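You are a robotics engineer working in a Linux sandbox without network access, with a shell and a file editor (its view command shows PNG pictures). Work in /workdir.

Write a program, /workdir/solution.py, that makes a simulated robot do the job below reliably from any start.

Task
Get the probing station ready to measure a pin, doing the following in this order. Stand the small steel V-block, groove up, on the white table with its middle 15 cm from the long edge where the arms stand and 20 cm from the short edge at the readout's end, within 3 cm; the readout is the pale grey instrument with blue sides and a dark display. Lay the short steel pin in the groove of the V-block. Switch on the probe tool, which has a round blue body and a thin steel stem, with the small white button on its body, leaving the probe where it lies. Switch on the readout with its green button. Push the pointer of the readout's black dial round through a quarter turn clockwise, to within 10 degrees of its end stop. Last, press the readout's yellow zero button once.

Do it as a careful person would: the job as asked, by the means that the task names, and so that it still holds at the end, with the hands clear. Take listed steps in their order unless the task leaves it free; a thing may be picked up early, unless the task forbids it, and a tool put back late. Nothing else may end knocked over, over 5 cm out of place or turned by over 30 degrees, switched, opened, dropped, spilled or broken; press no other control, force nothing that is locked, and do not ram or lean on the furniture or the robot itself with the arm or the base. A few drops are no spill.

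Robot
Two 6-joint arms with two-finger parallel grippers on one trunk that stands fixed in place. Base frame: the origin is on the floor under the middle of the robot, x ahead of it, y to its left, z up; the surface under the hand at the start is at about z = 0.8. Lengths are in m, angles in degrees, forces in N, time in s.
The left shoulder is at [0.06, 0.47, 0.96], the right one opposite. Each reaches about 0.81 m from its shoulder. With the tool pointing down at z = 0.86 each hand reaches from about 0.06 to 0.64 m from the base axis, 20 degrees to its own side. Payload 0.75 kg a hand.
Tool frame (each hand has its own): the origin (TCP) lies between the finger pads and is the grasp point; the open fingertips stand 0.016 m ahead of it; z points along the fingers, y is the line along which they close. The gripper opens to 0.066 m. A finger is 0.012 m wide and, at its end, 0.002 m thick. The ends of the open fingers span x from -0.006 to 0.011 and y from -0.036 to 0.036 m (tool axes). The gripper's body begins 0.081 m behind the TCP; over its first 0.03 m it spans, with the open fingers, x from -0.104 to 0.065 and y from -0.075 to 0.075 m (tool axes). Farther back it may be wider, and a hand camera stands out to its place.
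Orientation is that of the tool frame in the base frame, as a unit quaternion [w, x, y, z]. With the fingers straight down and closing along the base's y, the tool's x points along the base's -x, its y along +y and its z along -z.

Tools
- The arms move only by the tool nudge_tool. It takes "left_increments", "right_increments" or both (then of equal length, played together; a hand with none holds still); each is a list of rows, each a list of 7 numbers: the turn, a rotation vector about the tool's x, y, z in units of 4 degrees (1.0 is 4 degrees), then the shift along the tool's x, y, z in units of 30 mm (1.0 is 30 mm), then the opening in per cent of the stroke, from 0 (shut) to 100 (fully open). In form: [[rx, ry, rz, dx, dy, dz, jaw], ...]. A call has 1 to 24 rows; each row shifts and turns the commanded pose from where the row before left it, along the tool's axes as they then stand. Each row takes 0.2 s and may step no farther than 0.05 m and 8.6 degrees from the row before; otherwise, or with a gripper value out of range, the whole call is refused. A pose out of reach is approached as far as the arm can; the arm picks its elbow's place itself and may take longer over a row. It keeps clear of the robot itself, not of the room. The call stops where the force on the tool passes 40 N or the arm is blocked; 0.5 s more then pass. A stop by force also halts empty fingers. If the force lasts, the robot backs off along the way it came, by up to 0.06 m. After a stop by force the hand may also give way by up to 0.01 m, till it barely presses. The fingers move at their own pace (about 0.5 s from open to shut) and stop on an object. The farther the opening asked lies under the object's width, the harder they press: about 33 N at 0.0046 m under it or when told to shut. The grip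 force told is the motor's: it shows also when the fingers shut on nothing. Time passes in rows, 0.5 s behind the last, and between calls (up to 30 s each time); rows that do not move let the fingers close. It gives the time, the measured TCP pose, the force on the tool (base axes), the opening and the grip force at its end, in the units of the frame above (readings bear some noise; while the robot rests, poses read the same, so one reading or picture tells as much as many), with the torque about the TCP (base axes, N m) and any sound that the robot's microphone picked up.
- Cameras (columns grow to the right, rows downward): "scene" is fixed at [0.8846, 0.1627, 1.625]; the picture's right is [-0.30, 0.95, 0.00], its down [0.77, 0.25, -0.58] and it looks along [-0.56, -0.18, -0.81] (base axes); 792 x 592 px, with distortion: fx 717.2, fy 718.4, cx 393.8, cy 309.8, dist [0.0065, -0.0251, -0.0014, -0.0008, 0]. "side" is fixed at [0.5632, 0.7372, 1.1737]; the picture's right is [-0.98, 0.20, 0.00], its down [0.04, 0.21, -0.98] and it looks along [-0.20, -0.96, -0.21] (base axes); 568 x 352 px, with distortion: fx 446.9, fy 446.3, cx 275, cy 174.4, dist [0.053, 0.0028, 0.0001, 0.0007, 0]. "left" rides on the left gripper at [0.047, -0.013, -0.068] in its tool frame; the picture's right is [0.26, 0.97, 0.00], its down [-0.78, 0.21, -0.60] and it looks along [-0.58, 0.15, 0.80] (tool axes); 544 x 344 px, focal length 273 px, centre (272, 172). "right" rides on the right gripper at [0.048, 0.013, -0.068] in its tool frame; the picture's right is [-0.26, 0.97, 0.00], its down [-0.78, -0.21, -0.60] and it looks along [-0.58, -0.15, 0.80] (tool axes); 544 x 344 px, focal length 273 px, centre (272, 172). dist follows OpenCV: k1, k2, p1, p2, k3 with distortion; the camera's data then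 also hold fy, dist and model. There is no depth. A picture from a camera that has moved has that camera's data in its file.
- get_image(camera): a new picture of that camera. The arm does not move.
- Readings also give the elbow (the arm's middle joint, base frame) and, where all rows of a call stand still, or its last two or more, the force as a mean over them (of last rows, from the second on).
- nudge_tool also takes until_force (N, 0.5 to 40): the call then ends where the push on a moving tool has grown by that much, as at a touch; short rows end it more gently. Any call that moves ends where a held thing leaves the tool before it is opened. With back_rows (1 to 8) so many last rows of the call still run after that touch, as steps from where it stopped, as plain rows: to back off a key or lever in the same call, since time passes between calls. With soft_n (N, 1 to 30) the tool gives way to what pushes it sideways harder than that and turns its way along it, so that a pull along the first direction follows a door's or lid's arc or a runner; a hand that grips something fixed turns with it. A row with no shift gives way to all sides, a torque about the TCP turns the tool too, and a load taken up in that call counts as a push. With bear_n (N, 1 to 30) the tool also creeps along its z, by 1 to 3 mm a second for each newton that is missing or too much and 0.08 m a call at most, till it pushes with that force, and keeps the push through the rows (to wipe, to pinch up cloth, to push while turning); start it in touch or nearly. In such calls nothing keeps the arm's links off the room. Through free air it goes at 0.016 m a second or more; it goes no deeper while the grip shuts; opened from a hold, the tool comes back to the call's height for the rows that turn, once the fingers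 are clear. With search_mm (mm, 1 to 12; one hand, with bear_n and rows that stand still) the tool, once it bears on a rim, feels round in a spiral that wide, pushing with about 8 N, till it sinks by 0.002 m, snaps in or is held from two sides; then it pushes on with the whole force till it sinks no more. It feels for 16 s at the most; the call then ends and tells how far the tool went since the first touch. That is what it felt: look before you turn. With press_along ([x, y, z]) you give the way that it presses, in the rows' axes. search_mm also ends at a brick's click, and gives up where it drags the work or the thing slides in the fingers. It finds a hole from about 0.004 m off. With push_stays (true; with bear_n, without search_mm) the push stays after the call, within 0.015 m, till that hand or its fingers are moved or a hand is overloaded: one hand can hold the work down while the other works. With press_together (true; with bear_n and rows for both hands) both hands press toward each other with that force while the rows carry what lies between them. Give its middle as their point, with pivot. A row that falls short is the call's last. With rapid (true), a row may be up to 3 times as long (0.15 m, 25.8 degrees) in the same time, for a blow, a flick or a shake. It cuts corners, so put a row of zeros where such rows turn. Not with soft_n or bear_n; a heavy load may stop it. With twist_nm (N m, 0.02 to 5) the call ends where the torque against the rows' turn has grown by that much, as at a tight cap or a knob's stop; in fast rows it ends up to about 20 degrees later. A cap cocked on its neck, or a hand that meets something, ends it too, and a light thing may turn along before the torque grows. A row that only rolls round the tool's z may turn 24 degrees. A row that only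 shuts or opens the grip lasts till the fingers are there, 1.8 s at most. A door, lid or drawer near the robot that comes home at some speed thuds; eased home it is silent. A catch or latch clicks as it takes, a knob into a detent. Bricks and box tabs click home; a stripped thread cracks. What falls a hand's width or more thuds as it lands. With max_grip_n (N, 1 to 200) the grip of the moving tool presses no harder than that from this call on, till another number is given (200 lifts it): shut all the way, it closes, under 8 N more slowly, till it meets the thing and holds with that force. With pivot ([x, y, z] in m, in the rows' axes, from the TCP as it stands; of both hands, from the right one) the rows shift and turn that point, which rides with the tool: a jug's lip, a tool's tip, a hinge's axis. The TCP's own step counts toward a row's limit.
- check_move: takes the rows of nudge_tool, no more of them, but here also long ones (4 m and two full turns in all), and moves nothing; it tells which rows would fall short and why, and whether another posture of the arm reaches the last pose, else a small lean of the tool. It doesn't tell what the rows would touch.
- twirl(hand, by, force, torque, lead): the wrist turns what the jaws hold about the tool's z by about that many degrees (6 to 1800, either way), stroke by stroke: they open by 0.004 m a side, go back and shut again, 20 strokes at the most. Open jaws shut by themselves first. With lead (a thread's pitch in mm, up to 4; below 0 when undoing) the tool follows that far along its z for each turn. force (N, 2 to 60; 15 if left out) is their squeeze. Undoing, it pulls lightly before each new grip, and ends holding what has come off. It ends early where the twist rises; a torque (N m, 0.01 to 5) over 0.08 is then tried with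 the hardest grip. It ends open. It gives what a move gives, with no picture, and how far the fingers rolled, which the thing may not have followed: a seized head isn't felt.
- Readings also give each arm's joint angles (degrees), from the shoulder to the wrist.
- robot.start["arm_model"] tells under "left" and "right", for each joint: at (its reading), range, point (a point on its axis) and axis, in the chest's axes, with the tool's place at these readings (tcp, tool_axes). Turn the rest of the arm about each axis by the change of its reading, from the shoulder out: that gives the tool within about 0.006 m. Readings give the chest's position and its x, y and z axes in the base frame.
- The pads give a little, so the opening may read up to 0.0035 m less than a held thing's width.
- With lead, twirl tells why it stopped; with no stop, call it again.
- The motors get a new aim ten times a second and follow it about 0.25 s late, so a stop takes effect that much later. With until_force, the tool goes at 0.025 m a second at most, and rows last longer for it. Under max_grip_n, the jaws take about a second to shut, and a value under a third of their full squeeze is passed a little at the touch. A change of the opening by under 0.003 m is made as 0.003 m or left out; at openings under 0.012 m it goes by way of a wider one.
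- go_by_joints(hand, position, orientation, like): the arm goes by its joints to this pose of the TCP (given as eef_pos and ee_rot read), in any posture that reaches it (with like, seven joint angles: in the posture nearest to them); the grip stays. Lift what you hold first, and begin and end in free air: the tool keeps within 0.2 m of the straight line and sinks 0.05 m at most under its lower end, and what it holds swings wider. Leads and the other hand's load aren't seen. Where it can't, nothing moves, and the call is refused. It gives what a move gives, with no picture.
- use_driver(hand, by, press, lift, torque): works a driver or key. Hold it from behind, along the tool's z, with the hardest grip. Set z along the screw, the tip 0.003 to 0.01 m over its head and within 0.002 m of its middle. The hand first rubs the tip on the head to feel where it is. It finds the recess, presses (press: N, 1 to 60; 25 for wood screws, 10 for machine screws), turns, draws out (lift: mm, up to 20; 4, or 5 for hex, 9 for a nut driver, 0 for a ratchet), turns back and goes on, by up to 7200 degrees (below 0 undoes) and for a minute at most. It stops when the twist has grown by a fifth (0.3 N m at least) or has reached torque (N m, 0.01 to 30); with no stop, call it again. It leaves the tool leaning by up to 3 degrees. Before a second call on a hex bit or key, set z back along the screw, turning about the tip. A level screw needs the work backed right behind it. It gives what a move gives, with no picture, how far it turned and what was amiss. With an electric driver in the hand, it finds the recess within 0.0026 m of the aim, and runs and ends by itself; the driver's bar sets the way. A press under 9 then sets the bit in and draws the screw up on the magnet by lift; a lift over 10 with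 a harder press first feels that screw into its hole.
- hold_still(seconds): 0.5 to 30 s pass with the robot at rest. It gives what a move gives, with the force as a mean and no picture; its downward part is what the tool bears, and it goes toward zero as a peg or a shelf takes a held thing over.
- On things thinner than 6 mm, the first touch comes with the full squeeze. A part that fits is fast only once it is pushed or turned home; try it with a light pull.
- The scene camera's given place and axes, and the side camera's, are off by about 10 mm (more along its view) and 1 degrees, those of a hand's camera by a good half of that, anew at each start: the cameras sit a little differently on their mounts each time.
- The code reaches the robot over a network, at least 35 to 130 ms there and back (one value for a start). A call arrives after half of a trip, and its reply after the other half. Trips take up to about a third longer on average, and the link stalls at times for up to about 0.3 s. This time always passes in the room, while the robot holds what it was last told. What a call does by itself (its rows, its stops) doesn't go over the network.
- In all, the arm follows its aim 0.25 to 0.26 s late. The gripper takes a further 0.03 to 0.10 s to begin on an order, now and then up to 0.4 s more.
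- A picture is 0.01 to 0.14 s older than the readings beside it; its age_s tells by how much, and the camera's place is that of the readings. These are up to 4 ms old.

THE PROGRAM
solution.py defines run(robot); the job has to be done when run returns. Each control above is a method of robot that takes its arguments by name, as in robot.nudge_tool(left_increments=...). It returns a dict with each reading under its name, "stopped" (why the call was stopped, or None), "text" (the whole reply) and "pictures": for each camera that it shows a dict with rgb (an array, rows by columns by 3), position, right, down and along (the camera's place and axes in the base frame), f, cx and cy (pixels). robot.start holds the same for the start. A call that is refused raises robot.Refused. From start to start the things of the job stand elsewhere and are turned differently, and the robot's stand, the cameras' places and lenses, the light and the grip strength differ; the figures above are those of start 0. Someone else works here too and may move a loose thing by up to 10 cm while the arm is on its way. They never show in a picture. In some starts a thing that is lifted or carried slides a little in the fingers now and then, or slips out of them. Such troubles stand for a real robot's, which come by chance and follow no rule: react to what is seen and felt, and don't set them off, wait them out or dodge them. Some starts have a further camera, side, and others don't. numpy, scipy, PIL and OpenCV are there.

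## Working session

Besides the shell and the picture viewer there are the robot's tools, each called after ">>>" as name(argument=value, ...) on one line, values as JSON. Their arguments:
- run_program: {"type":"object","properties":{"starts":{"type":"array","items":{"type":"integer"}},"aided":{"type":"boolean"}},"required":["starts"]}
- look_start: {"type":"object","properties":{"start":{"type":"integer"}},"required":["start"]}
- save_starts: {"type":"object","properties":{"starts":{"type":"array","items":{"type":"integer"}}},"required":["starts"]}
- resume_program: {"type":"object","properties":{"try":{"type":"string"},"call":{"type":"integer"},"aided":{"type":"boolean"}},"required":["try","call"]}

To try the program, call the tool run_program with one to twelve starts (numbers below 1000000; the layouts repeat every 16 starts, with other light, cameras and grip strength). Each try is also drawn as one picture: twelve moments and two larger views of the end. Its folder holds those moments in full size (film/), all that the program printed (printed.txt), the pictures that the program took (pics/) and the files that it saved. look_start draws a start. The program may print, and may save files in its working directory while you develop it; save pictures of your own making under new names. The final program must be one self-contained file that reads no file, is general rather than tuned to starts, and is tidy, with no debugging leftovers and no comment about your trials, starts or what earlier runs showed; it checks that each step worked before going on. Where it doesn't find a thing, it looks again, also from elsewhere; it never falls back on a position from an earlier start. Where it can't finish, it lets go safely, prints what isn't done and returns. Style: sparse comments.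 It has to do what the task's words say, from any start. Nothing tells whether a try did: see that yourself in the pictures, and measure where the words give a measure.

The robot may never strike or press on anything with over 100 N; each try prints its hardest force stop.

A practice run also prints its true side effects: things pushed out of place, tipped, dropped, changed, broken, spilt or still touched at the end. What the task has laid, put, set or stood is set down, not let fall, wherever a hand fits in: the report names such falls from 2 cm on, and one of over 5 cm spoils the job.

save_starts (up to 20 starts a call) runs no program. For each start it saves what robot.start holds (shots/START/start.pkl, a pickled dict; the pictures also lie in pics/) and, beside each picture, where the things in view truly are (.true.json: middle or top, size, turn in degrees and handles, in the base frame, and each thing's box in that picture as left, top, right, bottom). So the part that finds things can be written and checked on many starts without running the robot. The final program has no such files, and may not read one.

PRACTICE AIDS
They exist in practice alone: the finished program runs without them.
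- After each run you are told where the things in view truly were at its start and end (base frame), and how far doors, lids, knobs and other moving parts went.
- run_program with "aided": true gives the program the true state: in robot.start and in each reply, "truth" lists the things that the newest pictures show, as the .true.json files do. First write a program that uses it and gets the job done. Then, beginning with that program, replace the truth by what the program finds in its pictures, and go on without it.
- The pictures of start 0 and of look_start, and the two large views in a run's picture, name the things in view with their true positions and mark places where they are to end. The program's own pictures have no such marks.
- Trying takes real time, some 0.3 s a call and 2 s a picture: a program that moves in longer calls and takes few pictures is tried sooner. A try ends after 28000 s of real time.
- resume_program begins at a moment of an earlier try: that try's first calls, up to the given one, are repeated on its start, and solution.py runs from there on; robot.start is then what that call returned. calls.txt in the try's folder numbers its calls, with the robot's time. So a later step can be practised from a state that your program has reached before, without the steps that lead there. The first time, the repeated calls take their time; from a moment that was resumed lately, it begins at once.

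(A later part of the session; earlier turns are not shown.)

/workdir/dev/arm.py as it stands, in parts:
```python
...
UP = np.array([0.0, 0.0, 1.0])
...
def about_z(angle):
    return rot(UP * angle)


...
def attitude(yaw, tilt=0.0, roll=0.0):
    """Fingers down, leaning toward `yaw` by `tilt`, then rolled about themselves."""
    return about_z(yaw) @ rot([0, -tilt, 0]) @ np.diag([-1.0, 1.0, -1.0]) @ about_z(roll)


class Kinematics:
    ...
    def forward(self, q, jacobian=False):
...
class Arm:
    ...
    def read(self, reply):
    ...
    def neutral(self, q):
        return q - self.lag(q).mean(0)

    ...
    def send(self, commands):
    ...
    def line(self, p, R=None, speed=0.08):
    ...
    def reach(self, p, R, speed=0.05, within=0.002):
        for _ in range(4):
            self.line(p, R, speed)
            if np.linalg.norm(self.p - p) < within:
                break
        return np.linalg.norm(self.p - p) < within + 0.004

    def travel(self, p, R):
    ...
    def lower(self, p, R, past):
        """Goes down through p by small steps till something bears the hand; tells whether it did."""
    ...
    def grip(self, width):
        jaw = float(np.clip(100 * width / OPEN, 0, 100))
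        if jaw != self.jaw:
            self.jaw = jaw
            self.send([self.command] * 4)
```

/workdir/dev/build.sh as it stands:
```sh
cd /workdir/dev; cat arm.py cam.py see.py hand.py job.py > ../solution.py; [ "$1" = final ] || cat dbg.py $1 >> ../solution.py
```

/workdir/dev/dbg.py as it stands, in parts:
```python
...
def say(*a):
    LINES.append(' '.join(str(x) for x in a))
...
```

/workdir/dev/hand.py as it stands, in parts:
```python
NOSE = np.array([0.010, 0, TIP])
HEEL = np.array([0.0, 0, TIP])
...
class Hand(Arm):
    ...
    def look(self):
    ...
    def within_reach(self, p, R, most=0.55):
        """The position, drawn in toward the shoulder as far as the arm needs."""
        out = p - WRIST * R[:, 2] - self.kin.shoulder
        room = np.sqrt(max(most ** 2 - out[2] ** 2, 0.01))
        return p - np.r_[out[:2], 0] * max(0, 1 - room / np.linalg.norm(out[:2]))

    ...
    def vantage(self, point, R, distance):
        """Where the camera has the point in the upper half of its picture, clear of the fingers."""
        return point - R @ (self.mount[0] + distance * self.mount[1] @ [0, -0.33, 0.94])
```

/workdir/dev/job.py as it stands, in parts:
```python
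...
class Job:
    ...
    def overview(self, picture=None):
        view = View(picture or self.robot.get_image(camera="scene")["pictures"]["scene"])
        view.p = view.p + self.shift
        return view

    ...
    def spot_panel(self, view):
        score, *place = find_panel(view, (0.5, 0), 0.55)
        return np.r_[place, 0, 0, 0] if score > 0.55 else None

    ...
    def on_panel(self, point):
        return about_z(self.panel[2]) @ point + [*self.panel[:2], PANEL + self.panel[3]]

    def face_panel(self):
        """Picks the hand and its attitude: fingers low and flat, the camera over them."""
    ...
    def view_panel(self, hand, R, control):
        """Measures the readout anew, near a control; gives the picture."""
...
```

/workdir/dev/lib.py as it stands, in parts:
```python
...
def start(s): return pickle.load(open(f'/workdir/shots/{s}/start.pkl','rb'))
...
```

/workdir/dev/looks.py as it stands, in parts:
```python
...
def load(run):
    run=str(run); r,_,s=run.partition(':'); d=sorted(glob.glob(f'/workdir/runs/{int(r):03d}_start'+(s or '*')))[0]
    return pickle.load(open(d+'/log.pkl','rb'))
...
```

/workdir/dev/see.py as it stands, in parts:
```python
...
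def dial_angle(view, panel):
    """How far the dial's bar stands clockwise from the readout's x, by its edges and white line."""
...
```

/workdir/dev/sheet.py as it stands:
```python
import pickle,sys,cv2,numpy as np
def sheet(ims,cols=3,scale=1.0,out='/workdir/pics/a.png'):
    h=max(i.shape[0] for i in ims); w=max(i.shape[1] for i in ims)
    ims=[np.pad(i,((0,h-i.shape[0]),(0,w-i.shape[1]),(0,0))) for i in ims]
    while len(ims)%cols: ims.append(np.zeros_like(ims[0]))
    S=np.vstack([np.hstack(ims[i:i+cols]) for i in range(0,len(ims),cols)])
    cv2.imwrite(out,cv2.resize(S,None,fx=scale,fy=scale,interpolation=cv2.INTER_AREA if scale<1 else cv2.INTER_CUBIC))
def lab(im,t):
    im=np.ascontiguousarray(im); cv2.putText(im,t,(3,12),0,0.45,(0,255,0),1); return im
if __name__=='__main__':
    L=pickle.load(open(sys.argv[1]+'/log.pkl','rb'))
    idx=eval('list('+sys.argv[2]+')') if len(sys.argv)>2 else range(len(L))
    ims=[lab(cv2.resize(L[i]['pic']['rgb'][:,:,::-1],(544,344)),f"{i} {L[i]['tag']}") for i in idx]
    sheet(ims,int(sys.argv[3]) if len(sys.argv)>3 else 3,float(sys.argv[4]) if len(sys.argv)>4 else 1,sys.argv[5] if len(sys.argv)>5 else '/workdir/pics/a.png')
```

```bash
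cd /workdir && for d in runs/011_*; do grep -E "NOSE|CLICK|dial_angle|STOP" $d/trace.txt | cut -c1-150; echo; done
```

```text
    dial_angle #1 -2 0.446
NOSE [-14.4  -9.5  15.4] phi 213.0 r 17.2 offset [0. 0. 0.] F [ 17.5 -18.1  -7.4]
NOSE [-16.1  -6.8  15.6] phi 203.0 r 17.4 offset [0. 0. 0.] F [ 16.3 -18.3  -5.6]
NOSE [-16.1  -6.2  15.6] phi 201.0 r 17.3 offset [2.6 1.8 0. ] F [  7.4 -12.8  -7.4]
NOSE [-16.4  -5.7  15.8] phi 199.0 r 17.3 offset [4.8 5.1 0. ] F [ 13.6 -20.3  -6.7]
NOSE [-16.4  -5.3  15.7] phi 198.0 r 17.2 offset [7.  8.1 0. ] F [-8.   1.3 -2.8]
NOSE [-16.4  -5.2  15.6] phi 198.0 r 17.2 offset [ 9.2 11.1  0. ] F [-8.6 -2.  -0.9]
NOSE [-16.2  -5.4  15.7] phi 198.0 r 17.1 offset [11.4 14.4  0. ] F [-11.3  -1.6  -0.6]
NOSE [-16.2  -5.4  15.7] phi 198.0 r 17.0 offset [13.4 17.6  0. ] F [-12.6  -2.4  -0.5]
NOSE [-16.   -5.8  15.7] phi 200.0 r 17.0 offset [15.3 20.8  0. ] F [-11.4  -3.9  -0.8]
NOSE [-15.8  -5.8  15.9] phi 200.0 r 16.8 offset [17.1 24.   0. ] F [-7.  -9.8 -1.5]
NOSE [-14.8  -6.   16.8] phi 202.0 r 16.0 offset [18.7 27.   0. ] F [-11.3  -7.4   2.8]
NOSE [-15.1  -6.1  16.5] phi 202.0 r 16.3 offset [19.5 30.   0. ] F [ -8.2 -11.6   5.3]
NOSE [-15.3  -6.4  16. ] phi 203.0 r 16.6 offset [20.4 32.8  0. ] F [ -7.9 -13.4   4.5]
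NOSE [-15.3  -6.4  16.2] phi 203.0 r 16.5 offset [21.6 35.6  0. ] F [ -6.3 -15.4   3.9]
    dial_angle #2 -3 0.429

    dial_angle #1 1 0.170
NOSE [-11.6 -10.4  27.2] phi 222.0 r 15.6 offset [0. 0. 0.] F [  5.7 -25.1  -0.7]
NOSE [-11.6  -9.9  27.5] phi 220.0 r 15.2 offset [0. 0. 0.] F [  3.5 -24.8   3.7]
NOSE [-11.3  -8.6  27.7] phi 217.0 r 14.2 offset [-0.4  2.8  0. ] F [  4.5 -24.5   9.8]
NOSE [-11.2  -4.2  27.9] phi 200.0 r 12.0 offset [-1.1  4.8  0. ] F [  4.3 -16.6   9.1]
CLICK
NOSE [-16.4   1.7  15.9] phi 174.0 r 16.5 offset [-2.2  3.8  0. ] F [ 1.9 -3.4  4.1]
NOSE [-17.7   3.3  12.5] phi 169.0 r 18.0 offset [0.2 1.3 0. ] F [  1.  -23.7  -5.5]
NOSE [-17.6   3.3  12.5] phi 169.0 r 18.0 offset [4.1 2.2 0. ] F [ -1.4 -25.1  -7.7]
NOSE [-17.4   3.6  12.4] phi 168.0 r 17.8 offset [8.3 4.  0. ] F [ -2.8 -25.1  -7.3]
NOSE [-17.3   3.5  12.4] phi 169.0 r 17.6 offset [12.4  5.4  0. ] F [ -5.4 -22.4  -6.6]
NOSE [-17.    3.1  12.3] phi 170.0 r 17.3 offset [16.3  7.2  0. ] F [ -7.9 -19.5  -1.9]
NOSE [-15.4   3.6  12. ] phi 167.0 r 15.8 offset [20.  9.  0.] F [-11.  -10.4   5.5]
NOSE [-15.3   3.6  12. ] phi 167.0 r 15.8 offset [22.2 10.2  0. ] F [ -9.7 -13.7   5.2]
NOSE [-14.6   4.8  12.2] phi 162.0 r 15.4 offset [24.6 11.8  0. ] F [-10.9 -14.2   5.2]
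NOSE [-14.2   5.3  12.1] phi 160.0 r 15.2 offset [26.4 12.5  0. ] F [ -9.7 -15.2   4.6]
NOSE [-14.2   5.2  12.1] phi 160.0 r 15.2 offset [28.2 13.5  0. ] F [-13.4  -7.8   3.4]
NOSE [-14.1   5.4  12.1] phi 159.0 r 15.0 offset [30.3 14.8  0. ] F [-12.4 -15.4   3.3]
NOSE [-14.    5.7  12.2] phi 158.0 r 15.1 offset [32.2 16.   0. ] F [-14.  -11.8   2.7]
NOSE [-13.2   6.3  12. ] phi 154.0 r 14.7 offset [34.  16.9  0. ] F [-13.1 -13.9   4. ]
CLICK
NOSE [-9.6  9.7 12.2] phi 135.0 r 13.7 offset [35.3 17.5  0. ] F [-15.8  -2.3   3.9]
NOSE [-9.6  9.6 12. ] phi 135.0 r 13.6 offset [34.3 15.9  0. ] F [-16.8  -7.7   5.4]
NOSE [-9.5  9.4 12. ] phi 135.0 r 13.4 offset [36.  16.8  0. ] F [-18.   -6.5   6.1]
NOSE [-9.5  9.5 12.1] phi 135.0 r 13.5 offset [37.6 17.8  0. ] F [-16.6 -10.2   4.8]
    dial_angle #2 89 0.486
```

```bash
cd /workdir && python3 - <<'E'
import json
for t in json.load(open('shots/0/pics/000_scene.true.json'))['things']:
    if 'readout' in t['name'] or 'probe' in t['name']: print(t)
E
cat runs/011_start5/trace.txt | head -20 | cut -c1-150; grep -n "dial\|push" dev/base.py | head; ls runs/004_start0 runs/005_start0; cat runs/005_start0/printed.txt | cut -c1-170 | head -60
```

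```text
{'name': 'table readout end', 'top': [0.38, -0.08, 0.8], 'size': [0.4, 0.22], 'yaw': -90.0}
{'name': 'probe power button', 'centre': [0.526, 0.19, 0.865], 'handles': [[0.526, 0.19, 0.867]], 'moves': 'slides', 'axis': [0.0, 0.0, -1.0], 'now': -0.0, 'shut_open': [0.0, 0.002], 'box': [496, 460, 507, 471]}
{'name': 'readout power button', 'centre': [0.647, 0.191, 0.918], 'handles': [[0.647, 0.191, 0.92]], 'moves': 'slides', 'axis': [0.0, 0.0, -1.0], 'now': -0.0, 'shut_open': [0.0, 0.002], 'box': [474, 542, 495, 564]}
{'name': 'readout mode dial', 'centre': [0.652, 0.078, 0.924], 'handles': [[0.652, 0.078, 0.929]], 'moves': 'turns', 'axis': [0.0, 0.0, -1.0], 'pivot': [0.652, 0.078, 0.915], 'now': 0.0, 'shut_open': [0.0, 90.0], 'box': [358, 502, 391, 543]}
{'name': 'readout zero button', 'centre': [0.647, 0.143, 0.918], 'handles': [[0.647, 0.143, 0.92]], 'moves': 'slides', 'axis': [0.0, 0.0, -1.0], 'now': -0.0, 'shut_open': [0.0, 0.002], 'box': [427, 528, 447, 549]}
{'name': 'probe roller', 'centre': [0.365, 0.19, 0.832], 'moves': 'turns', 'axis': [1.0, 0.0, 0.0], 'pivot': [0.365, 0.19, 0.832], 'now': -0.0, 'shut_open': [0.0, 360.0], 'box': [516, 360, 531, 371]}
{'name': 'probe tool', 'centre': [0.452, 0.19, 0.832], 'size': [0.063, 0.064, 0.203], 'yaw': -90.0, 'tilt': 90, 'foot_top_z': [0.8, 0.864], 'box': [468, 356, 528, 508]}
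    find_panel #-1 [0.8669 0.68   0.236  0.7854]
      travel r [ 0.28 -0.47  1.14] err [ 0.7 -0.3  2.1] q [ -0. -24.  98.  -0. 106.  -0.] F [10. -1.  9.] op 0.066
      travel l [0.537 0.252 1.   ] err [-0.6 -1.  -0.1] q [ 40.  15. 100. -68.  48. -83.] F [ 1. -2.  6.] op 0.066
      grip 0.066 -> 0.066
      line l [0.537 0.252 0.987] err [ 0.5 -0.3  0.2] q [ 40.  16. 101. -70.  47. -81.] F [ 0. -1.  5.] op 0.066
  look #0 left t=5.5 mount [4.4 1.8 2.1] 0.94
    find_panel #0 [0.9227 0.698  0.25   0.8639]
    measure_panel #0 [697.3 246.9  47.1  -0.    0.3  -0.2] share 0.75
      grip 0.066 -> 0.066
      line l [0.625 0.237 0.959] err [-1.3  0.4  0.1] q [ 35.  32.  80. -66.  45. -89.] F [-15.   9.   1.] op 0.066
  look #1 left t=7.7 mount [4.5 1.8 2. ] 0.97
    measure_panel #1 [697.5 244.9  48.1   2.1   2.1   0.4] share 0.53
    dial_angle #1 1 0.170
      grip 0 -> 0.0
      line l [0.692 0.22  0.958] err [-0.9 -1.  -0.6] q [  32.   47.   55.  -57.   48. -105.] F [-21.  13.   0.] op 0.0
      line l [0.692 0.22  0.934] err [-0.  -1.3  8.3] q [  32.   47.   57.  -60.   46. -101.] F [ 1. -3. 10.] op 0.0
      line l [0.692 0.22  0.934] err [-0.  -1.3  8.3] q [  32.   47.   57.  -60.   46. -101.] F [-10.   4.   7.] op 0.0
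      line l [0.692 0.22  0.934] err [ 0.3 -1.2  8.4] q [  32.   48.   57.  -60.   46. -100.] F [-16.  10.   4.] op 0.0
      line l [0.692 0.22  0.934] err [ 0.5 -1.1  8.3] q [  32.   48.   56.  -60.   46. -101.] F [-20.  12.   4.] op 0.0
      line l [0.678 0.225 0.934] err [ 1.8 -0.7 10.4] q [ 32.  44.  63. -63.  45. -96.] F [ 22. -12.  -1.] op 0.0
runs/004_start0:
calls.txt
film
film.png
log.pkl
pics
printed.txt
solution.py

runs/005_start0:
calls.txt
film
film.png
log.pkl
pics
printed.txt
solution.py
at blk right p [ 0.4284 -0.1046  0.8256] err [-0.9  1.4  1.6] q [ 44.8  41.6  72.   -0.2  66.4 -40.4] F [5.5 4.3 6.3] op 0.066  []
grip right p [ 0.4282 -0.1051  0.8252] err [-1.1  0.9  1.2] q [ 44.8  41.7  71.9  -0.2  66.6 -40.6] F [ 7.1  7.4 10.1] op 0.0399  []
lift right p [ 0.4264 -0.1092  0.8326] err [-2.9 -3.2 -9.4] q [ 44.6  41.   71.6   0.   68.7 -40.9] F [ -1.5  -0.5 -14.7] op 0.0398  []
carried right p [0.3799 0.0311 0.827 ] err [ -2.9 -51.8 -15. ] q [57.4 67.4 21.4  0.2 92.7  4.2] F [-12.4 -17.5  -3.3] op 0.0398 stopped in row 17 (right hand): the force
down right p [0.3751 0.0345 0.8243] err [ -7.7 -48.4  -5.7] q [58.  65.9 24.8  0.1 90.2  7.4] F [-19.8 -30.   -3.1] op 0.0398 stopped in row 8 (right hand): the force on 
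down right p [0.3738 0.0359 0.8239] err [ -9.  -47.   -2.1] q [58.2 66.4 24.1  0.1 90.5  8.3] F [-18.8 -29.6  -4.1] op 0.0398 stopped in row 5 (right hand): the force on 
down right p [0.3698 0.0405 0.8228] err [-13.  -42.4  -0.2] q [58.8 66.1 24.7 -0.  89.5 10.8] F [-10.1 -16.4  -2.3] op 0.0398 stopped in row 8 (right hand): the force on 
down right p [0.3693 0.041  0.8229] err [-13.5 -41.9   2.9] q [58.9 66.  25.  -0.1 89.3 10.8] F [11.2 18.4  3.1] op 0.0398 stopped in row 5 (right hand): the force on the
open right p [0.3692 0.0411 0.822 ] err [-13.6 -41.8  -2. ] q [58.9 66.5 24.1 -0.1 89.8 10.8] F [10.6 17.6  1.4] op 0.0658  ['stops so far: 5, the hardest at 40 N']
up right p [0.36   0.0465 0.9   ] err [-22.8 -36.4  16. ] q [59.9 60.7 20.7  0.  95.7 13.9] F [-3.3 -7.1 -6.6] op 0.0658  ['stops so far: 5, the hardest at 40 N']
{'name': 'vee block', 'centre': [0.365, 0.037, 0.816], 'size': [0.04, 0.05, 0.032], 'yaw': 137.0, 'tilt': 0, 'foot_top_z': [0.8, 0.832]}
down right p [ 0.3278 -0.0466  0.8389] err [ 1.8  3.4 16.9] q [57.7 36.  79.6  0.1 62.7 57.4] F [-2.6 -3.8  5.2] op 0.0298  ['stops so far: 5, the hardest at 40 N']
down right p [ 0.328  -0.0462  0.8357] err [ 2.   3.8 16.7] q [57.6 36.2 79.8  0.2 62.  57.4] F [-0.5 -2.1  5. ] op 0.0298  ['stops so far: 5, the hardest at 40 N']
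down right p [ 0.328  -0.0468  0.8324] err [ 2.   3.2 15.4] q [57.6 36.6 79.8  0.1 62.1 57.3] F [-4.7 -7.8  4.1] op 0.0298  ['stops so far: 5, the hardest at 40 N']
down right p [ 0.3292 -0.0461  0.8308] err [ 3.2  3.9 15.8] q [57.6 36.6 80.1  0.1 61.1 57.4] F [2.5 4.2 6. ] op 0.0298  ['stops so far: 5, the hardest at 40 N']
grip right p [ 0.3286 -0.0473  0.8292] err [ 2.6  2.7 10.2] q [57.6 36.9 79.9 -0.1 61.7 57.5] F [-6.3 -9.7  1.3] op 0.0  ['stops so far: 5, the hardest at 40 N']
lift right p [ 0.3281 -0.0461  0.8903] err [ 2.1  3.9 21.3] q [57.7 31.7 76.7  0.2 69.2 57.3] F [ 0.   1.  -9.3] op 0.0  ['stops so far: 5, the hardest at 40 N']
{'name': 'vee block', 'centre': [0.365, 0.037, 0.816], 'size': [0.04, 0.05, 0.032], 'yaw': 137.0, 'tilt': 0, 'foot_top_z': [0.8, 0.832]} {'name': 'steel dowel pin', 'cent
down right p [0.371  0.0418 0.8399] err [ 1.5  1.2 -5.1] q [58.7 65.1 23.6  0.  90.8 12.8] F [1.3 2.8 1.3] op 0.0  ['stops so far: 5, the hardest at 40 N']
down right p [0.3696 0.0406 0.842 ] err [ 0.1  0.  -1. ] q [58.8 65.6 22.1  0.1 92.4 12.8] F [12.7 20.2  0.2] op 0.0  ['stops so far: 5, the hardest at 40 N']
down right p [0.3708 0.044  0.8481] err [1.3 3.4 7.1] q [58.9 64.3 23.6 -0.  90.8 12.9] F [20.2 32.5 -2.3] op 0.0  ['stops so far: 5, the hardest at 40 N']
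down right p [0.3692 0.0386 0.8432] err [-0.3 -2.   4.2] q [58.8 65.7 21.8 -0.1 93.3 12.8] F [-16.1 -25.9  -0.6] op 0.0  ['stops so far: 5, the hardest at 40 N']
back right p [0.3717 0.0435 0.848 ] err [2.2 2.9 7. ] q [58.7 65.2 21.9  0.  91.9 12.7] F [-2.6 -5.1 -7.1] op 0.0  ['stops so far: 5, the hardest at 40 N']
open right p [0.3726 0.0452 0.8553] err [ 3.1  4.6 14.3] q [58.7 64.4 22.   0.1 91.6 12.6] F [ -7.6 -11.3  -6.3] op 0.013  ['stops so far: 5, the hardest at 40 N']
{'name': 'vee block', 'centre': [0.365, 0.037, 0.816], 'size': [0.04, 0.05, 0.032], 'yaw': 137.0, 'tilt': 0, 'foot_top_z': [0.8, 0.832]} {'name': 'steel dowel pin', 'cent
probe power button 2.0 left p [0.5321 0.1895 0.8871] err [ 0.5 -0.5  3.7] q [31.7 40.5 61.8 -2.7 73.2 32. ] F [ 23.2 -13.9  -0.1] op 0.0  ['stops so far: 5, the hardest a
    now -0.0 108.6
probe power button 0.5 left p [0.5313 0.1902 0.8835] err [-0.3  0.2  0.1] q [31.7 40.6 62.2 -3.  73.  32.2] F [-4.3  2.3  3.9] op 0.0  ['stops so far: 5, the hardest at 4
    now 0.0002 110.0
probe power button -1.0 left p [0.5312 0.1904 0.8833] err [-0.4  0.4 -0.1] q [31.7 40.7 62.1 -2.9 73.1 32.2] F [-6.9  2.9  3.9] op 0.0  ['stops so far: 5, the hardest at 
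    now 0.0007 111.2
probe power button -2.5 left p [0.5312 0.1906 0.882 ] err [-0.4  0.6 -1.4] q [31.6 40.8 62.3 -2.8 72.9 32.1] F [-8.6  3.8  5.1] op 0.0  ['heard: click', 'stops so far: 5,
    now 0.002 112.6
probe power button -4.0 left p [0.5316 0.1892 0.8815] err [ 0.  -0.8 -1.9] q [31.6 40.9 62.1 -2.5 72.7 32.1] F [10.3 -8.4 12.7] op 0.0  ['stops so far: 5, the hardest at 
    now 0.002 113.9
probe power button -5.5 left p [0.5316 0.1888 0.8815] err [ 0.  -1.2 -1.9] q [31.6 40.8 62.3 -2.4 72.5 32. ] F [ 9.3 -7.2 13.1] op 0.0  ['stops so far: 5, the hardest at 
    now 0.002 115.3
probe power button -7.0 left p [0.5314 0.1874 0.8817] err [-0.2 -2.6 -1.7] q [31.8 40.5 62.8 -2.5 71.8 32.1] F [ 16.6 -10.7  15.3] op 0.0  ['stops so far: 5, the hardest 
    now 0.002 116.9
probe power button -8.5 left p [0.5313 0.1879 0.8818] err [-0.3 -2.1 -1.6] q [31.8 40.4 63.1 -2.6 71.6 32.2] F [ 3.6 -3.7 10.3] op 0.0  ['stops so far: 5, the hardest at 
    now 0.002 118.7
probe power button -10.0 left p [0.5315 0.1887 0.8816] err [-0.1 -1.3 -1.8] q [31.7 40.4 62.9 -2.6 71.7 32. ] F [-15.8   9.    5.9] op 0.0  ['stops so far: 5, the hardest
    now 0.002 120.7
off left p [0.5311 0.1917 0.9136] err [-0.5  1.7 30.2] q [31.5 38.9 59.4 -2.7 77.3 32. ] F [-2.3  0.4 -9.2] op 0.0  ['stops so far: 5, the hardest at 40 N']
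readout power button 2.0 left p [0.6391 0.195  0.9335] err [-0.9 -0.7  2. ] q [  25.4   34.4   74.2   -0.    27.6 -167.7] F [-15.    8.2   1.3] op 0.0  ['stops so far: 5,
    now 0.0005 148.6
readout power button 0.5 left p [0.6395 0.1954 0.9325] err [-0.5 -0.3  1. ] q [  25.4   34.4   74.5   -0.2   27.1 -167.5] F [ 3.6 -2.9  7.7] op 0.0  ['heard: click', 'sto
    now 0.0016 149.8
readout power button -1.0 left p [0.6399 0.1953 0.9313] err [-0.1 -0.4 -0.2] q [  25.3   34.5   74.8    0.3   26.5 -168.1] F [ 2.9 -2.9  8.7] op 0.0  ['stops so far: 5, t
    now 0.002 151.2
readout power button -2.5 left p [0.64   0.1953 0.9313] err [ 0.  -0.4 -0.2] q [  25.3   34.5   74.7    0.    26.5 -167.9] F [-3.7  1.3  6.6] op 0.0  ['stops so far: 5, t
    now 0.002 152.6
readout power button -4.0 left p [0.64   0.1953 0.9313] err [ 0.  -0.4 -0.2] q [  25.4   34.5   74.8   -0.1   26.4 -168. ] F [-9.5  5.5  7.4] op 0.0  ['stops so far: 5, t
    now 0.002 153.9
readout power button -5.5 left p [0.6407 0.1948 0.9315] err [ 0.7 -0.9 -0. ] q [  25.4   34.5   74.9   -0.2   25.9 -168. ] F [ 5.  -3.6 11.1] op 0.0  ['stops so far: 5, t
    now 0.002 155.5
readout power button -7.0 left p [0.6407 0.1948 0.9315] err [ 0.7 -0.9 -0. ] q [  25.5   34.5   75.    -0.8   25.8 -167.2] F [ 4.9 -2.8 11.8] op 0.0  ['stops so far: 5, t
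    now 0.002 157.3
readout power button -8.5 left p [0.6407 0.1949 0.9315] err [ 0.7 -0.8 -0. ] q [  25.3   34.5   75.    -0.1   25.7 -167.6] F [-3.1  0.3 10. ] op 0.0  ['stops so far: 5, t
    now 0.002 159.3
```

```bash
cd /workdir && cat > dev/x_dial.py <<'E'


def _run(robot):
    job = Job(robot)
    job.panel = job.spot_panel(job.overview(robot.start["pictures"]["scene"]))
    hand, R = job.face_panel()
    T = lambda: about_z(job.panel[2])
    angle = dial_angle(job.view_panel(hand, R, np.array([0, 0.01, 0.015])), job.panel)
    other = [h for h in job.hands if h is not hand][0]
    Ro = attitude(np.radians(50), np.radians(40))
    other.travel(other.vantage(job.on_panel(0.012 * UP), Ro, 0.22), Ro)
    heel = lambda *v: job.on_panel(np.array(v) / 1000) - R @ HEEL
    def tell(name):
        f = lambda c: ((hand.p + hand.R @ c - job.on_panel(0 * UP)) @ T() * 1000).round(1)
        say('AT', name, 'heel', f(HEEL), 'nose', f(NOSE), 'F', (hand.force @ T()).round(0))
    hand.grip(0)
    for name, x, y, z in (('panel', -35, -30, 4), ('bar', -8, 0, 26), ('disc', -6, -12, 10), ('disc2', -12, -11, 10)):
        hand.reach(heel(x, y, 32), R)
        hand.reach(heel(x, y, z + 4), R)
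        hand.lower(heel(x, y, z), R, 0.025)
        tell(name); other.look()
        hand.line(heel(x, y, 32), R)
    for z in (14, 9):
        hand.reach(heel(-36, 2, z), R)
        for x in range(-33, -11, 3):
            hand.line(heel(x, 2, z), R, 0.02); tell(f'end {x}')
        other.look()
        hand.reach(heel(-36, 2, z), R)
    for x, z in ((-18, 14),):
        hand.reach(heel(-36, -22, z), R)
        hand.reach(heel(x, -22, z), R)
        for y in range(-16, 30, 4):
            hand.line(heel(x, y, z), R, 0.02); tell(f'side {y}')
            if y in (0, 12, 28): other.look()
        hand.send([hand.neutral(hand.q)] * 2)
        hand.line(hand.p + 0.03 * UP, R, 0.05)
    angle = dial_angle(job.view_panel(hand, R, np.array([0, 0.01, 0.015])), job.panel)
E
sh dev/build.sh x_dial.py
```

```text
(no output)
```

>>> run_program(starts=[0])

```text
start 0: the program ran to its end; ended at 9 s after 6 calls; force stops 0; side effects: none; picture: runs/012_start0/film.png
truly, at the start (base frame, m): vee block middle [0.428, -0.11, 0.816], turned 175.0 degrees; table readout end top [0.38, -0.08, 0.8], turned -90.0 degrees; steel dowel pin middle [0.32, -0.05, 0.804], turned -90.0 degrees; probe power button middle [0.526, 0.19, 0.865], slid to -0.0 (shut 0.0, open 0.002); readout power button middle [0.647, 0.191, 0.918], slid to -0.0 (shut 0.0, open 0.002); readout mode dial middle [0.652, 0.078, 0.924], turned to 0.0 degrees (shut 0.0, open 90.0); readout zero button middle [0.647, 0.143, 0.918], slid to -0.0 (shut 0.0, open 0.002); probe roller middle [0.365, 0.19, 0.832], turned to -0.0 degrees (shut 0.0, open 360.0); eraser middle [0.3, -0.17, 0.806], turned -90.0 degrees; probe tool middle [0.452, 0.19, 0.832], turned -90.0 degrees; masking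 tape middle [0.35, -0.35, 0.812], turned -90.0 degrees
truly, at the end (base frame, m): vee block middle [0.428, -0.11, 0.816], turned 175.0 degrees; table readout end top [0.38, -0.08, 0.8], turned -90.0 degrees; steel dowel pin middle [0.32, -0.05, 0.804], turned -90.0 degrees; probe power button middle [0.526, 0.19, 0.865], slid to -0.0 (shut 0.0, open 0.002); readout power button middle [0.647, 0.191, 0.918], slid to -0.0 (shut 0.0, open 0.002); readout mode dial middle [0.652, 0.078, 0.924], turned to 0.0 degrees (shut 0.0, open 90.0); readout zero button middle [0.647, 0.143, 0.918], slid to -0.0 (shut 0.0, open 0.002); probe readout middle [0.68, 0.12, 0.857], turned -90.0 degrees; probe tool middle [0.452, 0.19, 0.832], turned -90.0 degrees; probe roller middle [0.365, 0.19, 0.832], turned to -0.0 degrees (shut 0.0, open 360.0); marker pen middle [0.35, -0.5, 0.809], turned -90.0 degrees; masking tape middle [0.35, -0.35, 0.812], turned -90.0 degrees; eraser middle [0.3, -0.17, 0.806], turned -90.0 degrees; reference ball middle [0.53, -0.3, 0.844], turned -90.0 degrees; probe stand middle [0.77, -0.28, 0.882], turned -90.0 degrees
truly, parts that move: probe power button slides from 0 (shut) to 2 (open) mm: -0 at the start, -0 to -0 on the way, -0 at the end; readout power button slides from 0 (shut) to 2 (open) mm: -0 at the start, -0 to -0 on the way, -0 at the end; readout mode dial turns from 0 (shut) to 90 (open) degrees: 0 at the start, 0 to 0 on the way, 0 at the end; readout zero button slides from 0 (shut) to 2 (open) mm: -0 at the start, -0 to -0 on the way, -0 at the end; probe roller turns from 0 (shut) to 360 (open) degrees: -0 at the start, -0 to -0 on the way, -0 at the end
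Traceback (most recent call last):
  File "solution.py", line 1191, in run
    _run(robot)
    ~~~~^^^^^^^
  File "solution.py", line 1209, in _run
    other.travel(other.vantage(job.on_panel(0.012 * UP), Ro, 0.22), Ro)
    ~~~~~~~~~~~~^^^^^^^^^^^^^^^^^^^^^^^^^^^^^^^^^^^^^^^^^^^^^^^^^^^^^^^
  File "solution.py", line 1162, in g
    r = f(self, *a, **k)
  File "solution.py", line 195, in travel
    raise Failed(f"the {self.side} arm does not reach {p.round(2)}")
<run_path>.Failed: the right arm does not reach [0.59 0.01 1.03]

stops 0 looks 2 plans 0 []
```

```bash
cd /workdir && for d in runs/012_*; do grep -E "^AT|CLICK|dial_angle|STOP" $d/trace.txt | cut -c1-150; echo; done; python3 dev/looks.py 12 'range(2,11)' 3 1
```

```text
    dial_angle #1 -2 0.458
Traceback (most recent call last):
  File "/workdir/dev/looks.py", line 27, in <module>
    sheet(ims,int(sys.argv[3]),float(sys.argv[4]))
    ~~~~~^^^^^^^^^^^^^^^^^^^^^^^^^^^^^^^^^^^^^^^^^
  File "/workdir/dev/sheet.py", line 3, in sheet
    h=max(i.shape[0] for i in ims); w=max(i.shape[1] for i in ims)
ValueError: max() iterable argument is empty
```

View /workdir/pics/a.png

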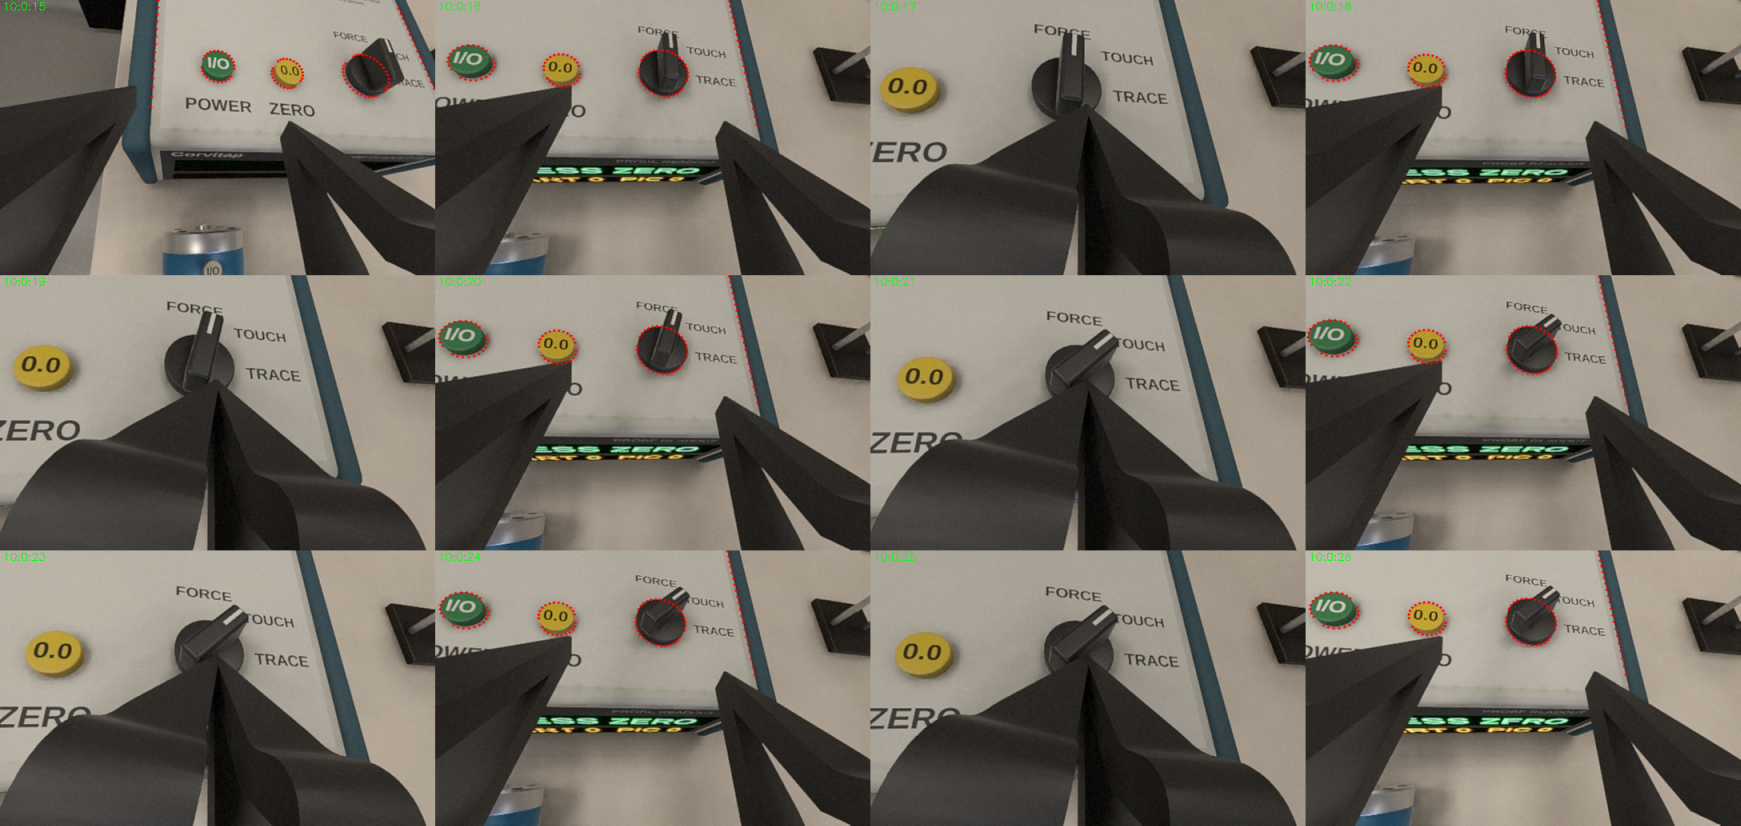

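```bash
cd /workdir && python3 - <<'E'
s=open('dev/x_dial.py').read()
s=s.replace("Ro = attitude(np.radians(50), np.radians(40))","Ro = attitude(np.radians(60), np.radians(62))").replace("other.travel(other.vantage(job.on_panel(0.012 * UP), Ro, 0.22), Ro)","other.travel(other.within_reach(other.vantage(job.on_panel(0.012 * UP), Ro, 0.17), Ro, 0.58), Ro)")
open('dev/x_dial.py','w').write(s)
E
sh dev/build.sh x_dial.py
```

```text
(no output)
```

>>> run_program(starts=[0], aided=true)

```text
start 0: the program ran to its end; ended at 126 s after 97 calls; force stops 0; side effects: none; picture: runs/013_start0/film.png
truly, at the start (base frame, m): vee block middle [0.428, -0.11, 0.816], turned 175.0 degrees; table readout end top [0.38, -0.08, 0.8], turned -90.0 degrees; steel dowel pin middle [0.32, -0.05, 0.804], turned -90.0 degrees; probe power button middle [0.526, 0.19, 0.865], slid to -0.0 (shut 0.0, open 0.002); readout power button middle [0.647, 0.191, 0.918], slid to -0.0 (shut 0.0, open 0.002); readout mode dial middle [0.652, 0.078, 0.924], turned to 0.0 degrees (shut 0.0, open 90.0); readout zero button middle [0.647, 0.143, 0.918], slid to -0.0 (shut 0.0, open 0.002); probe roller middle [0.365, 0.19, 0.832], turned to -0.0 degrees (shut 0.0, open 360.0); eraser middle [0.3, -0.17, 0.806], turned -90.0 degrees; probe tool middle [0.452, 0.19, 0.832], turned -90.0 degrees; masking tape middle [0.35, -0.35, 0.812], turned -90.0 degrees
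truly, at the end (base frame, m): vee block middle [0.428, -0.11, 0.816], turned 175.0 degrees; table readout end top [0.38, -0.08, 0.8], turned -90.0 degrees; steel dowel pin middle [0.32, -0.05, 0.804], turned -90.0 degrees; probe power button middle [0.526, 0.19, 0.865], slid to -0.0 (shut 0.0, open 0.002); readout power button middle [0.647, 0.191, 0.918], slid to -0.0 (shut 0.0, open 0.002); readout mode dial middle [0.652, 0.078, 0.924], turned to 0.7 degrees (shut 0.0, open 90.0); readout zero button middle [0.647, 0.143, 0.918], slid to -0.0 (shut 0.0, open 0.002); probe readout middle [0.68, 0.12, 0.857], turned -90.0 degrees; probe tool middle [0.452, 0.19, 0.832], turned -90.0 degrees; probe roller middle [0.365, 0.19, 0.832], turned to -0.0 degrees (shut 0.0, open 360.0); probe stand middle [0.77, -0.28, 0.882], turned -90.0 degrees; probe readout plug middle [0.928, 0.19, 0.878], turned -90.0 degrees; reference ball middle [0.53, -0.3, 0.844], turned -90.0 degrees; eraser middle [0.3, -0.17, 0.806], turned -90.0 degrees; bench supply switch middle [1.014, 0.19, 0.944], turned to 90.0 degrees (shut 0.0, open 90.0); pale charging lead middle [0.992, -0.181, 0.805]
truly, parts that move: probe power button slides from 0 (shut) to 2 (open) mm: -0 at the start, -0 to -0 on the way, -0 at the end; readout power button slides from 0 (shut) to 2 (open) mm: -0 at the start, -0 to -0 on the way, -0 at the end; readout mode dial turns from 0 (shut) to 90 (open) degrees: 0 at the start, 0 to 1.5 on the way, 0.7 at the end; readout zero button slides from 0 (shut) to 2 (open) mm: -0 at the start, -0 to -0 on the way, -0 at the end; probe roller turns from 0 (shut) to 360 (open) degrees: -0 at the start, -0 to -0 on the way, -0 at the end; bench supply switch turns from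 0 (shut) to 90 (open) degrees: 90 at the start, 90 to 90 on the way, 90 at the end
stops 0 looks 12 plans 0 []
```

```bash
cd /workdir && for d in runs/013_*; do grep -E "^AT|CLICK|dial_angle|STOP" $d/trace.txt | cut -c1-150; echo; done; python3 dev/looks.py 13 'range(2,11)' 3 1
```

```text
    dial_angle #1 -2 0.441
AT panel heel [-34.9 -31.3   1.5] nose [-30.2 -33.6  10. ] F [ 4. -5. -2.]
AT bar heel [-6.7 -0.1 24.4] nose [-2.1 -2.5 33. ] F [ 12. -11.  -0.]
AT disc heel [ -5.9 -13.7  21. ] nose [ -1.4 -16.1  29.5] F [ 7. -8. -1.]
AT disc2 heel [-10.5 -11.6  21.6] nose [ -5.9 -13.9  30.2] F [ 7. -6. -2.]
AT end -33 heel [-35.8   2.   13.6] nose [-31.   -0.3  22.1] F [-12.  10.   4.]
AT end -30 heel [-32.4   0.5  14.2] nose [-27.7  -1.8  22.7] F [-14.  14.   3.]
AT end -27 heel [-28.6   1.5  12.6] nose [-23.8  -0.8  21.1] F [-14.  13.   2.]
AT end -24 heel [-25.    2.4  12.7] nose [-20.2  -0.   21.1] F [-16.  12.   4.]
AT end -21 heel [-23.6   0.9  13.2] nose [-18.9  -1.5  21.7] F [-16.  14.   3.]
AT end -18 heel [-22.4  -2.5  12.3] nose [-17.7  -4.9  20.8] F [-16.  12.   4.]
AT end -15 heel [-20.8  -4.5  11.9] nose [-16.   -6.9  20.3] F [-23.  18.   3.]
AT end -12 heel [-18.5  -6.8  12.6] nose [-13.8  -9.2  21.1] F [-20.  14.   5.]
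AT end -33 heel [-34.7   1.5   8.1] nose [-29.9  -0.9  16.6] F [-13.  12.   5.]
AT end -30 heel [-31.2   0.8   7.8] nose [-26.5  -1.5  16.3] F [-14.  12.   4.]
AT end -27 heel [-28.4   1.3   7.3] nose [-23.6  -1.1  15.7] F [-13.  12.   4.]
AT end -24 heel [-24.8   1.    8.4] nose [-20.   -1.3  16.9] F [-12.  11.   5.]
AT end -21 heel [-23.5   0.4   6.1] nose [-18.8  -1.9  14.5] F [-15.  12.   4.]
AT end -18 heel [-21.8  -3.    7.6] nose [-17.   -5.3  16. ] F [-18.  13.   5.]
AT end -15 heel [-21.   -4.2   7.2] nose [-16.2  -6.5  15.7] F [-13.   8.   5.]
AT end -12 heel [-19.6  -5.8   7.2] nose [-14.9  -8.2  15.7] F [-23.  17.   5.]
AT side -16 heel [-17.8 -16.2  13.9] nose [-13.  -18.5  22.4] F [ 19. -18.  -5.]
AT side -12 heel [-18.9 -12.4  13.8] nose [-14.2 -14.7  22.3] F [ 18. -19.  -6.]
AT side -8 heel [-18.6  -8.2  15. ] nose [-13.9 -10.5  23.5] F [ 16. -18.  -6.]
AT side -4 heel [-18.9  -5.7  15.1] nose [-14.2  -8.   23.6] F [ 17. -18.  -5.]
AT side 0 heel [-20.3  -4.   15.5] nose [-15.6  -6.4  23.9] F [ 16. -18.  -6.]
AT side 4 heel [-22.4  -2.5  15.7] nose [-17.7  -4.9  24.1] F [ 16. -18.  -5.]
AT side 8 heel [-22.1   2.2  16.6] nose [-17.4  -0.1  25.1] F [ 13. -16.  -8.]
AT side 12 heel [-21.1   8.2  17.1] nose [-16.4   5.9  25.6] F [ 10. -15.  -6.]
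AT side 16 heel [-18.6  15.5  14.1] nose [-13.8  13.1  22.6] F [ 16. -15.  -7.]
AT side 20 heel [-18.   19.1  14.7] nose [-13.2  16.8  23.2] F [ 14. -13.  -7.]
AT side 24 heel [-17.6  23.6  14.8] nose [-12.8  21.3  23.3] F [ 16. -16.  -7.]
AT side 28 heel [-18.4  27.3  14.8] nose [-13.7  25.   23.3] F [ 15. -16.  -7.]
    dial_angle #11 -3 0.410
```

View /workdir/pics/a.png

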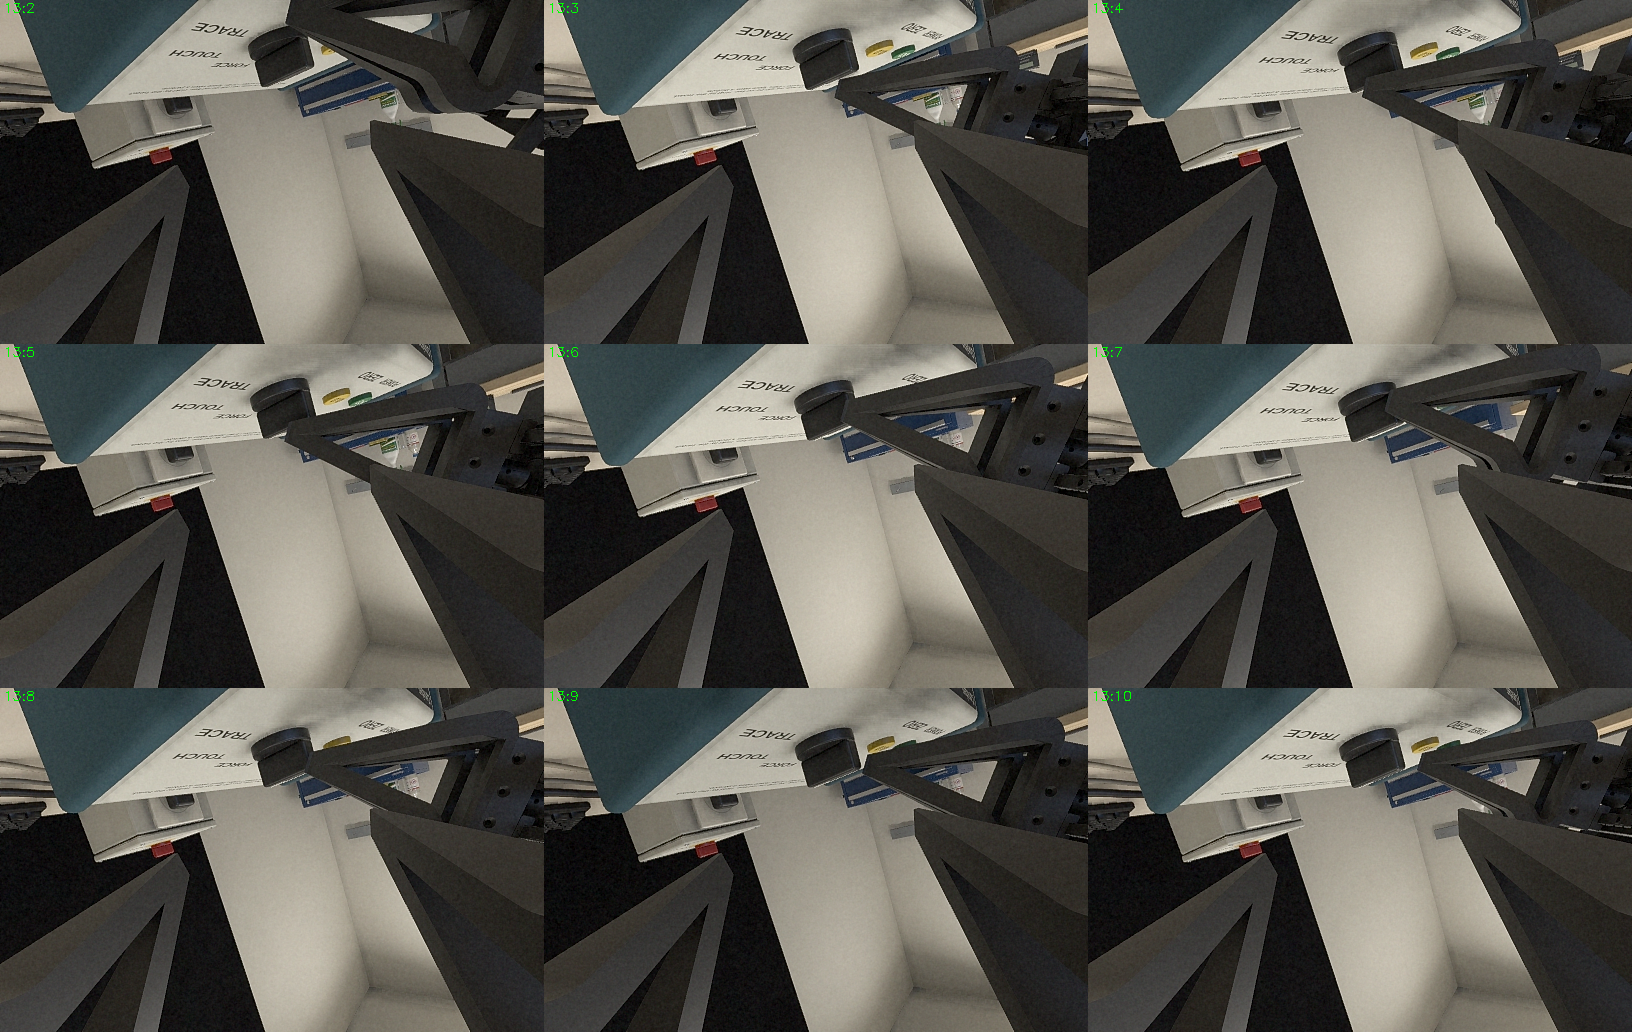

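```bash
cd /workdir && export OMP_NUM_THREADS=1 && cat > /tmp/k.py <<'E'
exec(open('/workdir/dev/lib.py').read())
import glob
for d in sorted(glob.glob('runs/011_*')+glob.glob('runs/013_*')):
    s=int(d.split('start')[1]); M=pickle.load(open(d+'/moves.pkl','rb')); kin=Kinematics(start(s),'left')
    M=[m for m in M if m['side']=='left']
    X=np.array([m['command']-m['q'] for m in M]); T=np.array([-kin.forward(m['q'],True)[2].T@np.r_[m['force'],m['moment']] for m in M])
    for j in range(6):
        A=np.c_[X[:,j],np.ones(len(X))]; c=np.linalg.lstsq(A,T[:,j],rcond=None)[0]
        print(d,j,'K',c.round(2),'rms',(A@c-T[:,j]).std().round(2),'range',np.ptp(T[:,j]).round(2))
    m=M[-3]; J=kin.forward(m['q'],True)[2]
E
python3 /tmp/k.py
```

```text
runs/011_start0 0 K [162.47  -0.29] rms 1.34 range 13.22
runs/011_start0 1 K [153.3    2.94] rms 1.14 range 9.4
runs/011_start0 2 K [211.22   2.21] rms 1.3 range 6.97
runs/011_start0 3 K [-1.27 -0.12] rms 0.12 range 0.45
runs/011_start0 4 K [-10.48   0.59] rms 1.29 range 5.04
runs/011_start0 5 K [0.31 0.07] rms 0.09 range 0.3
runs/011_start5 0 K [196.27  -0.28] rms 1.6 range 15.08
runs/011_start5 1 K [122.42   3.98] rms 1.76 range 11.77
runs/011_start5 2 K [306.52   2.98] rms 1.19 range 12.64
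runs/011_start5 3 K [60.69  0.19] rms 0.48 range 2.86
runs/011_start5 4 K [-67.49   1.7 ] rms 2.28 range 7.56
runs/011_start5 5 K [4.36 0.01] rms 0.07 range 0.29
runs/013_start0 0 K [94.32  0.16] rms 1.54 range 6.73
runs/013_start0 1 K [152.8    3.13] rms 1.09 range 12.16
runs/013_start0 2 K [253.45   2.27] rms 1.26 range 8.28
runs/013_start0 3 K [-0.83 -0.01] rms 0.16 range 0.78
runs/013_start0 4 K [-17.06  -0.26] rms 1.41 range 4.61
runs/013_start0 5 K [-0.54  0.  ] rms 0.08 range 0.4
```

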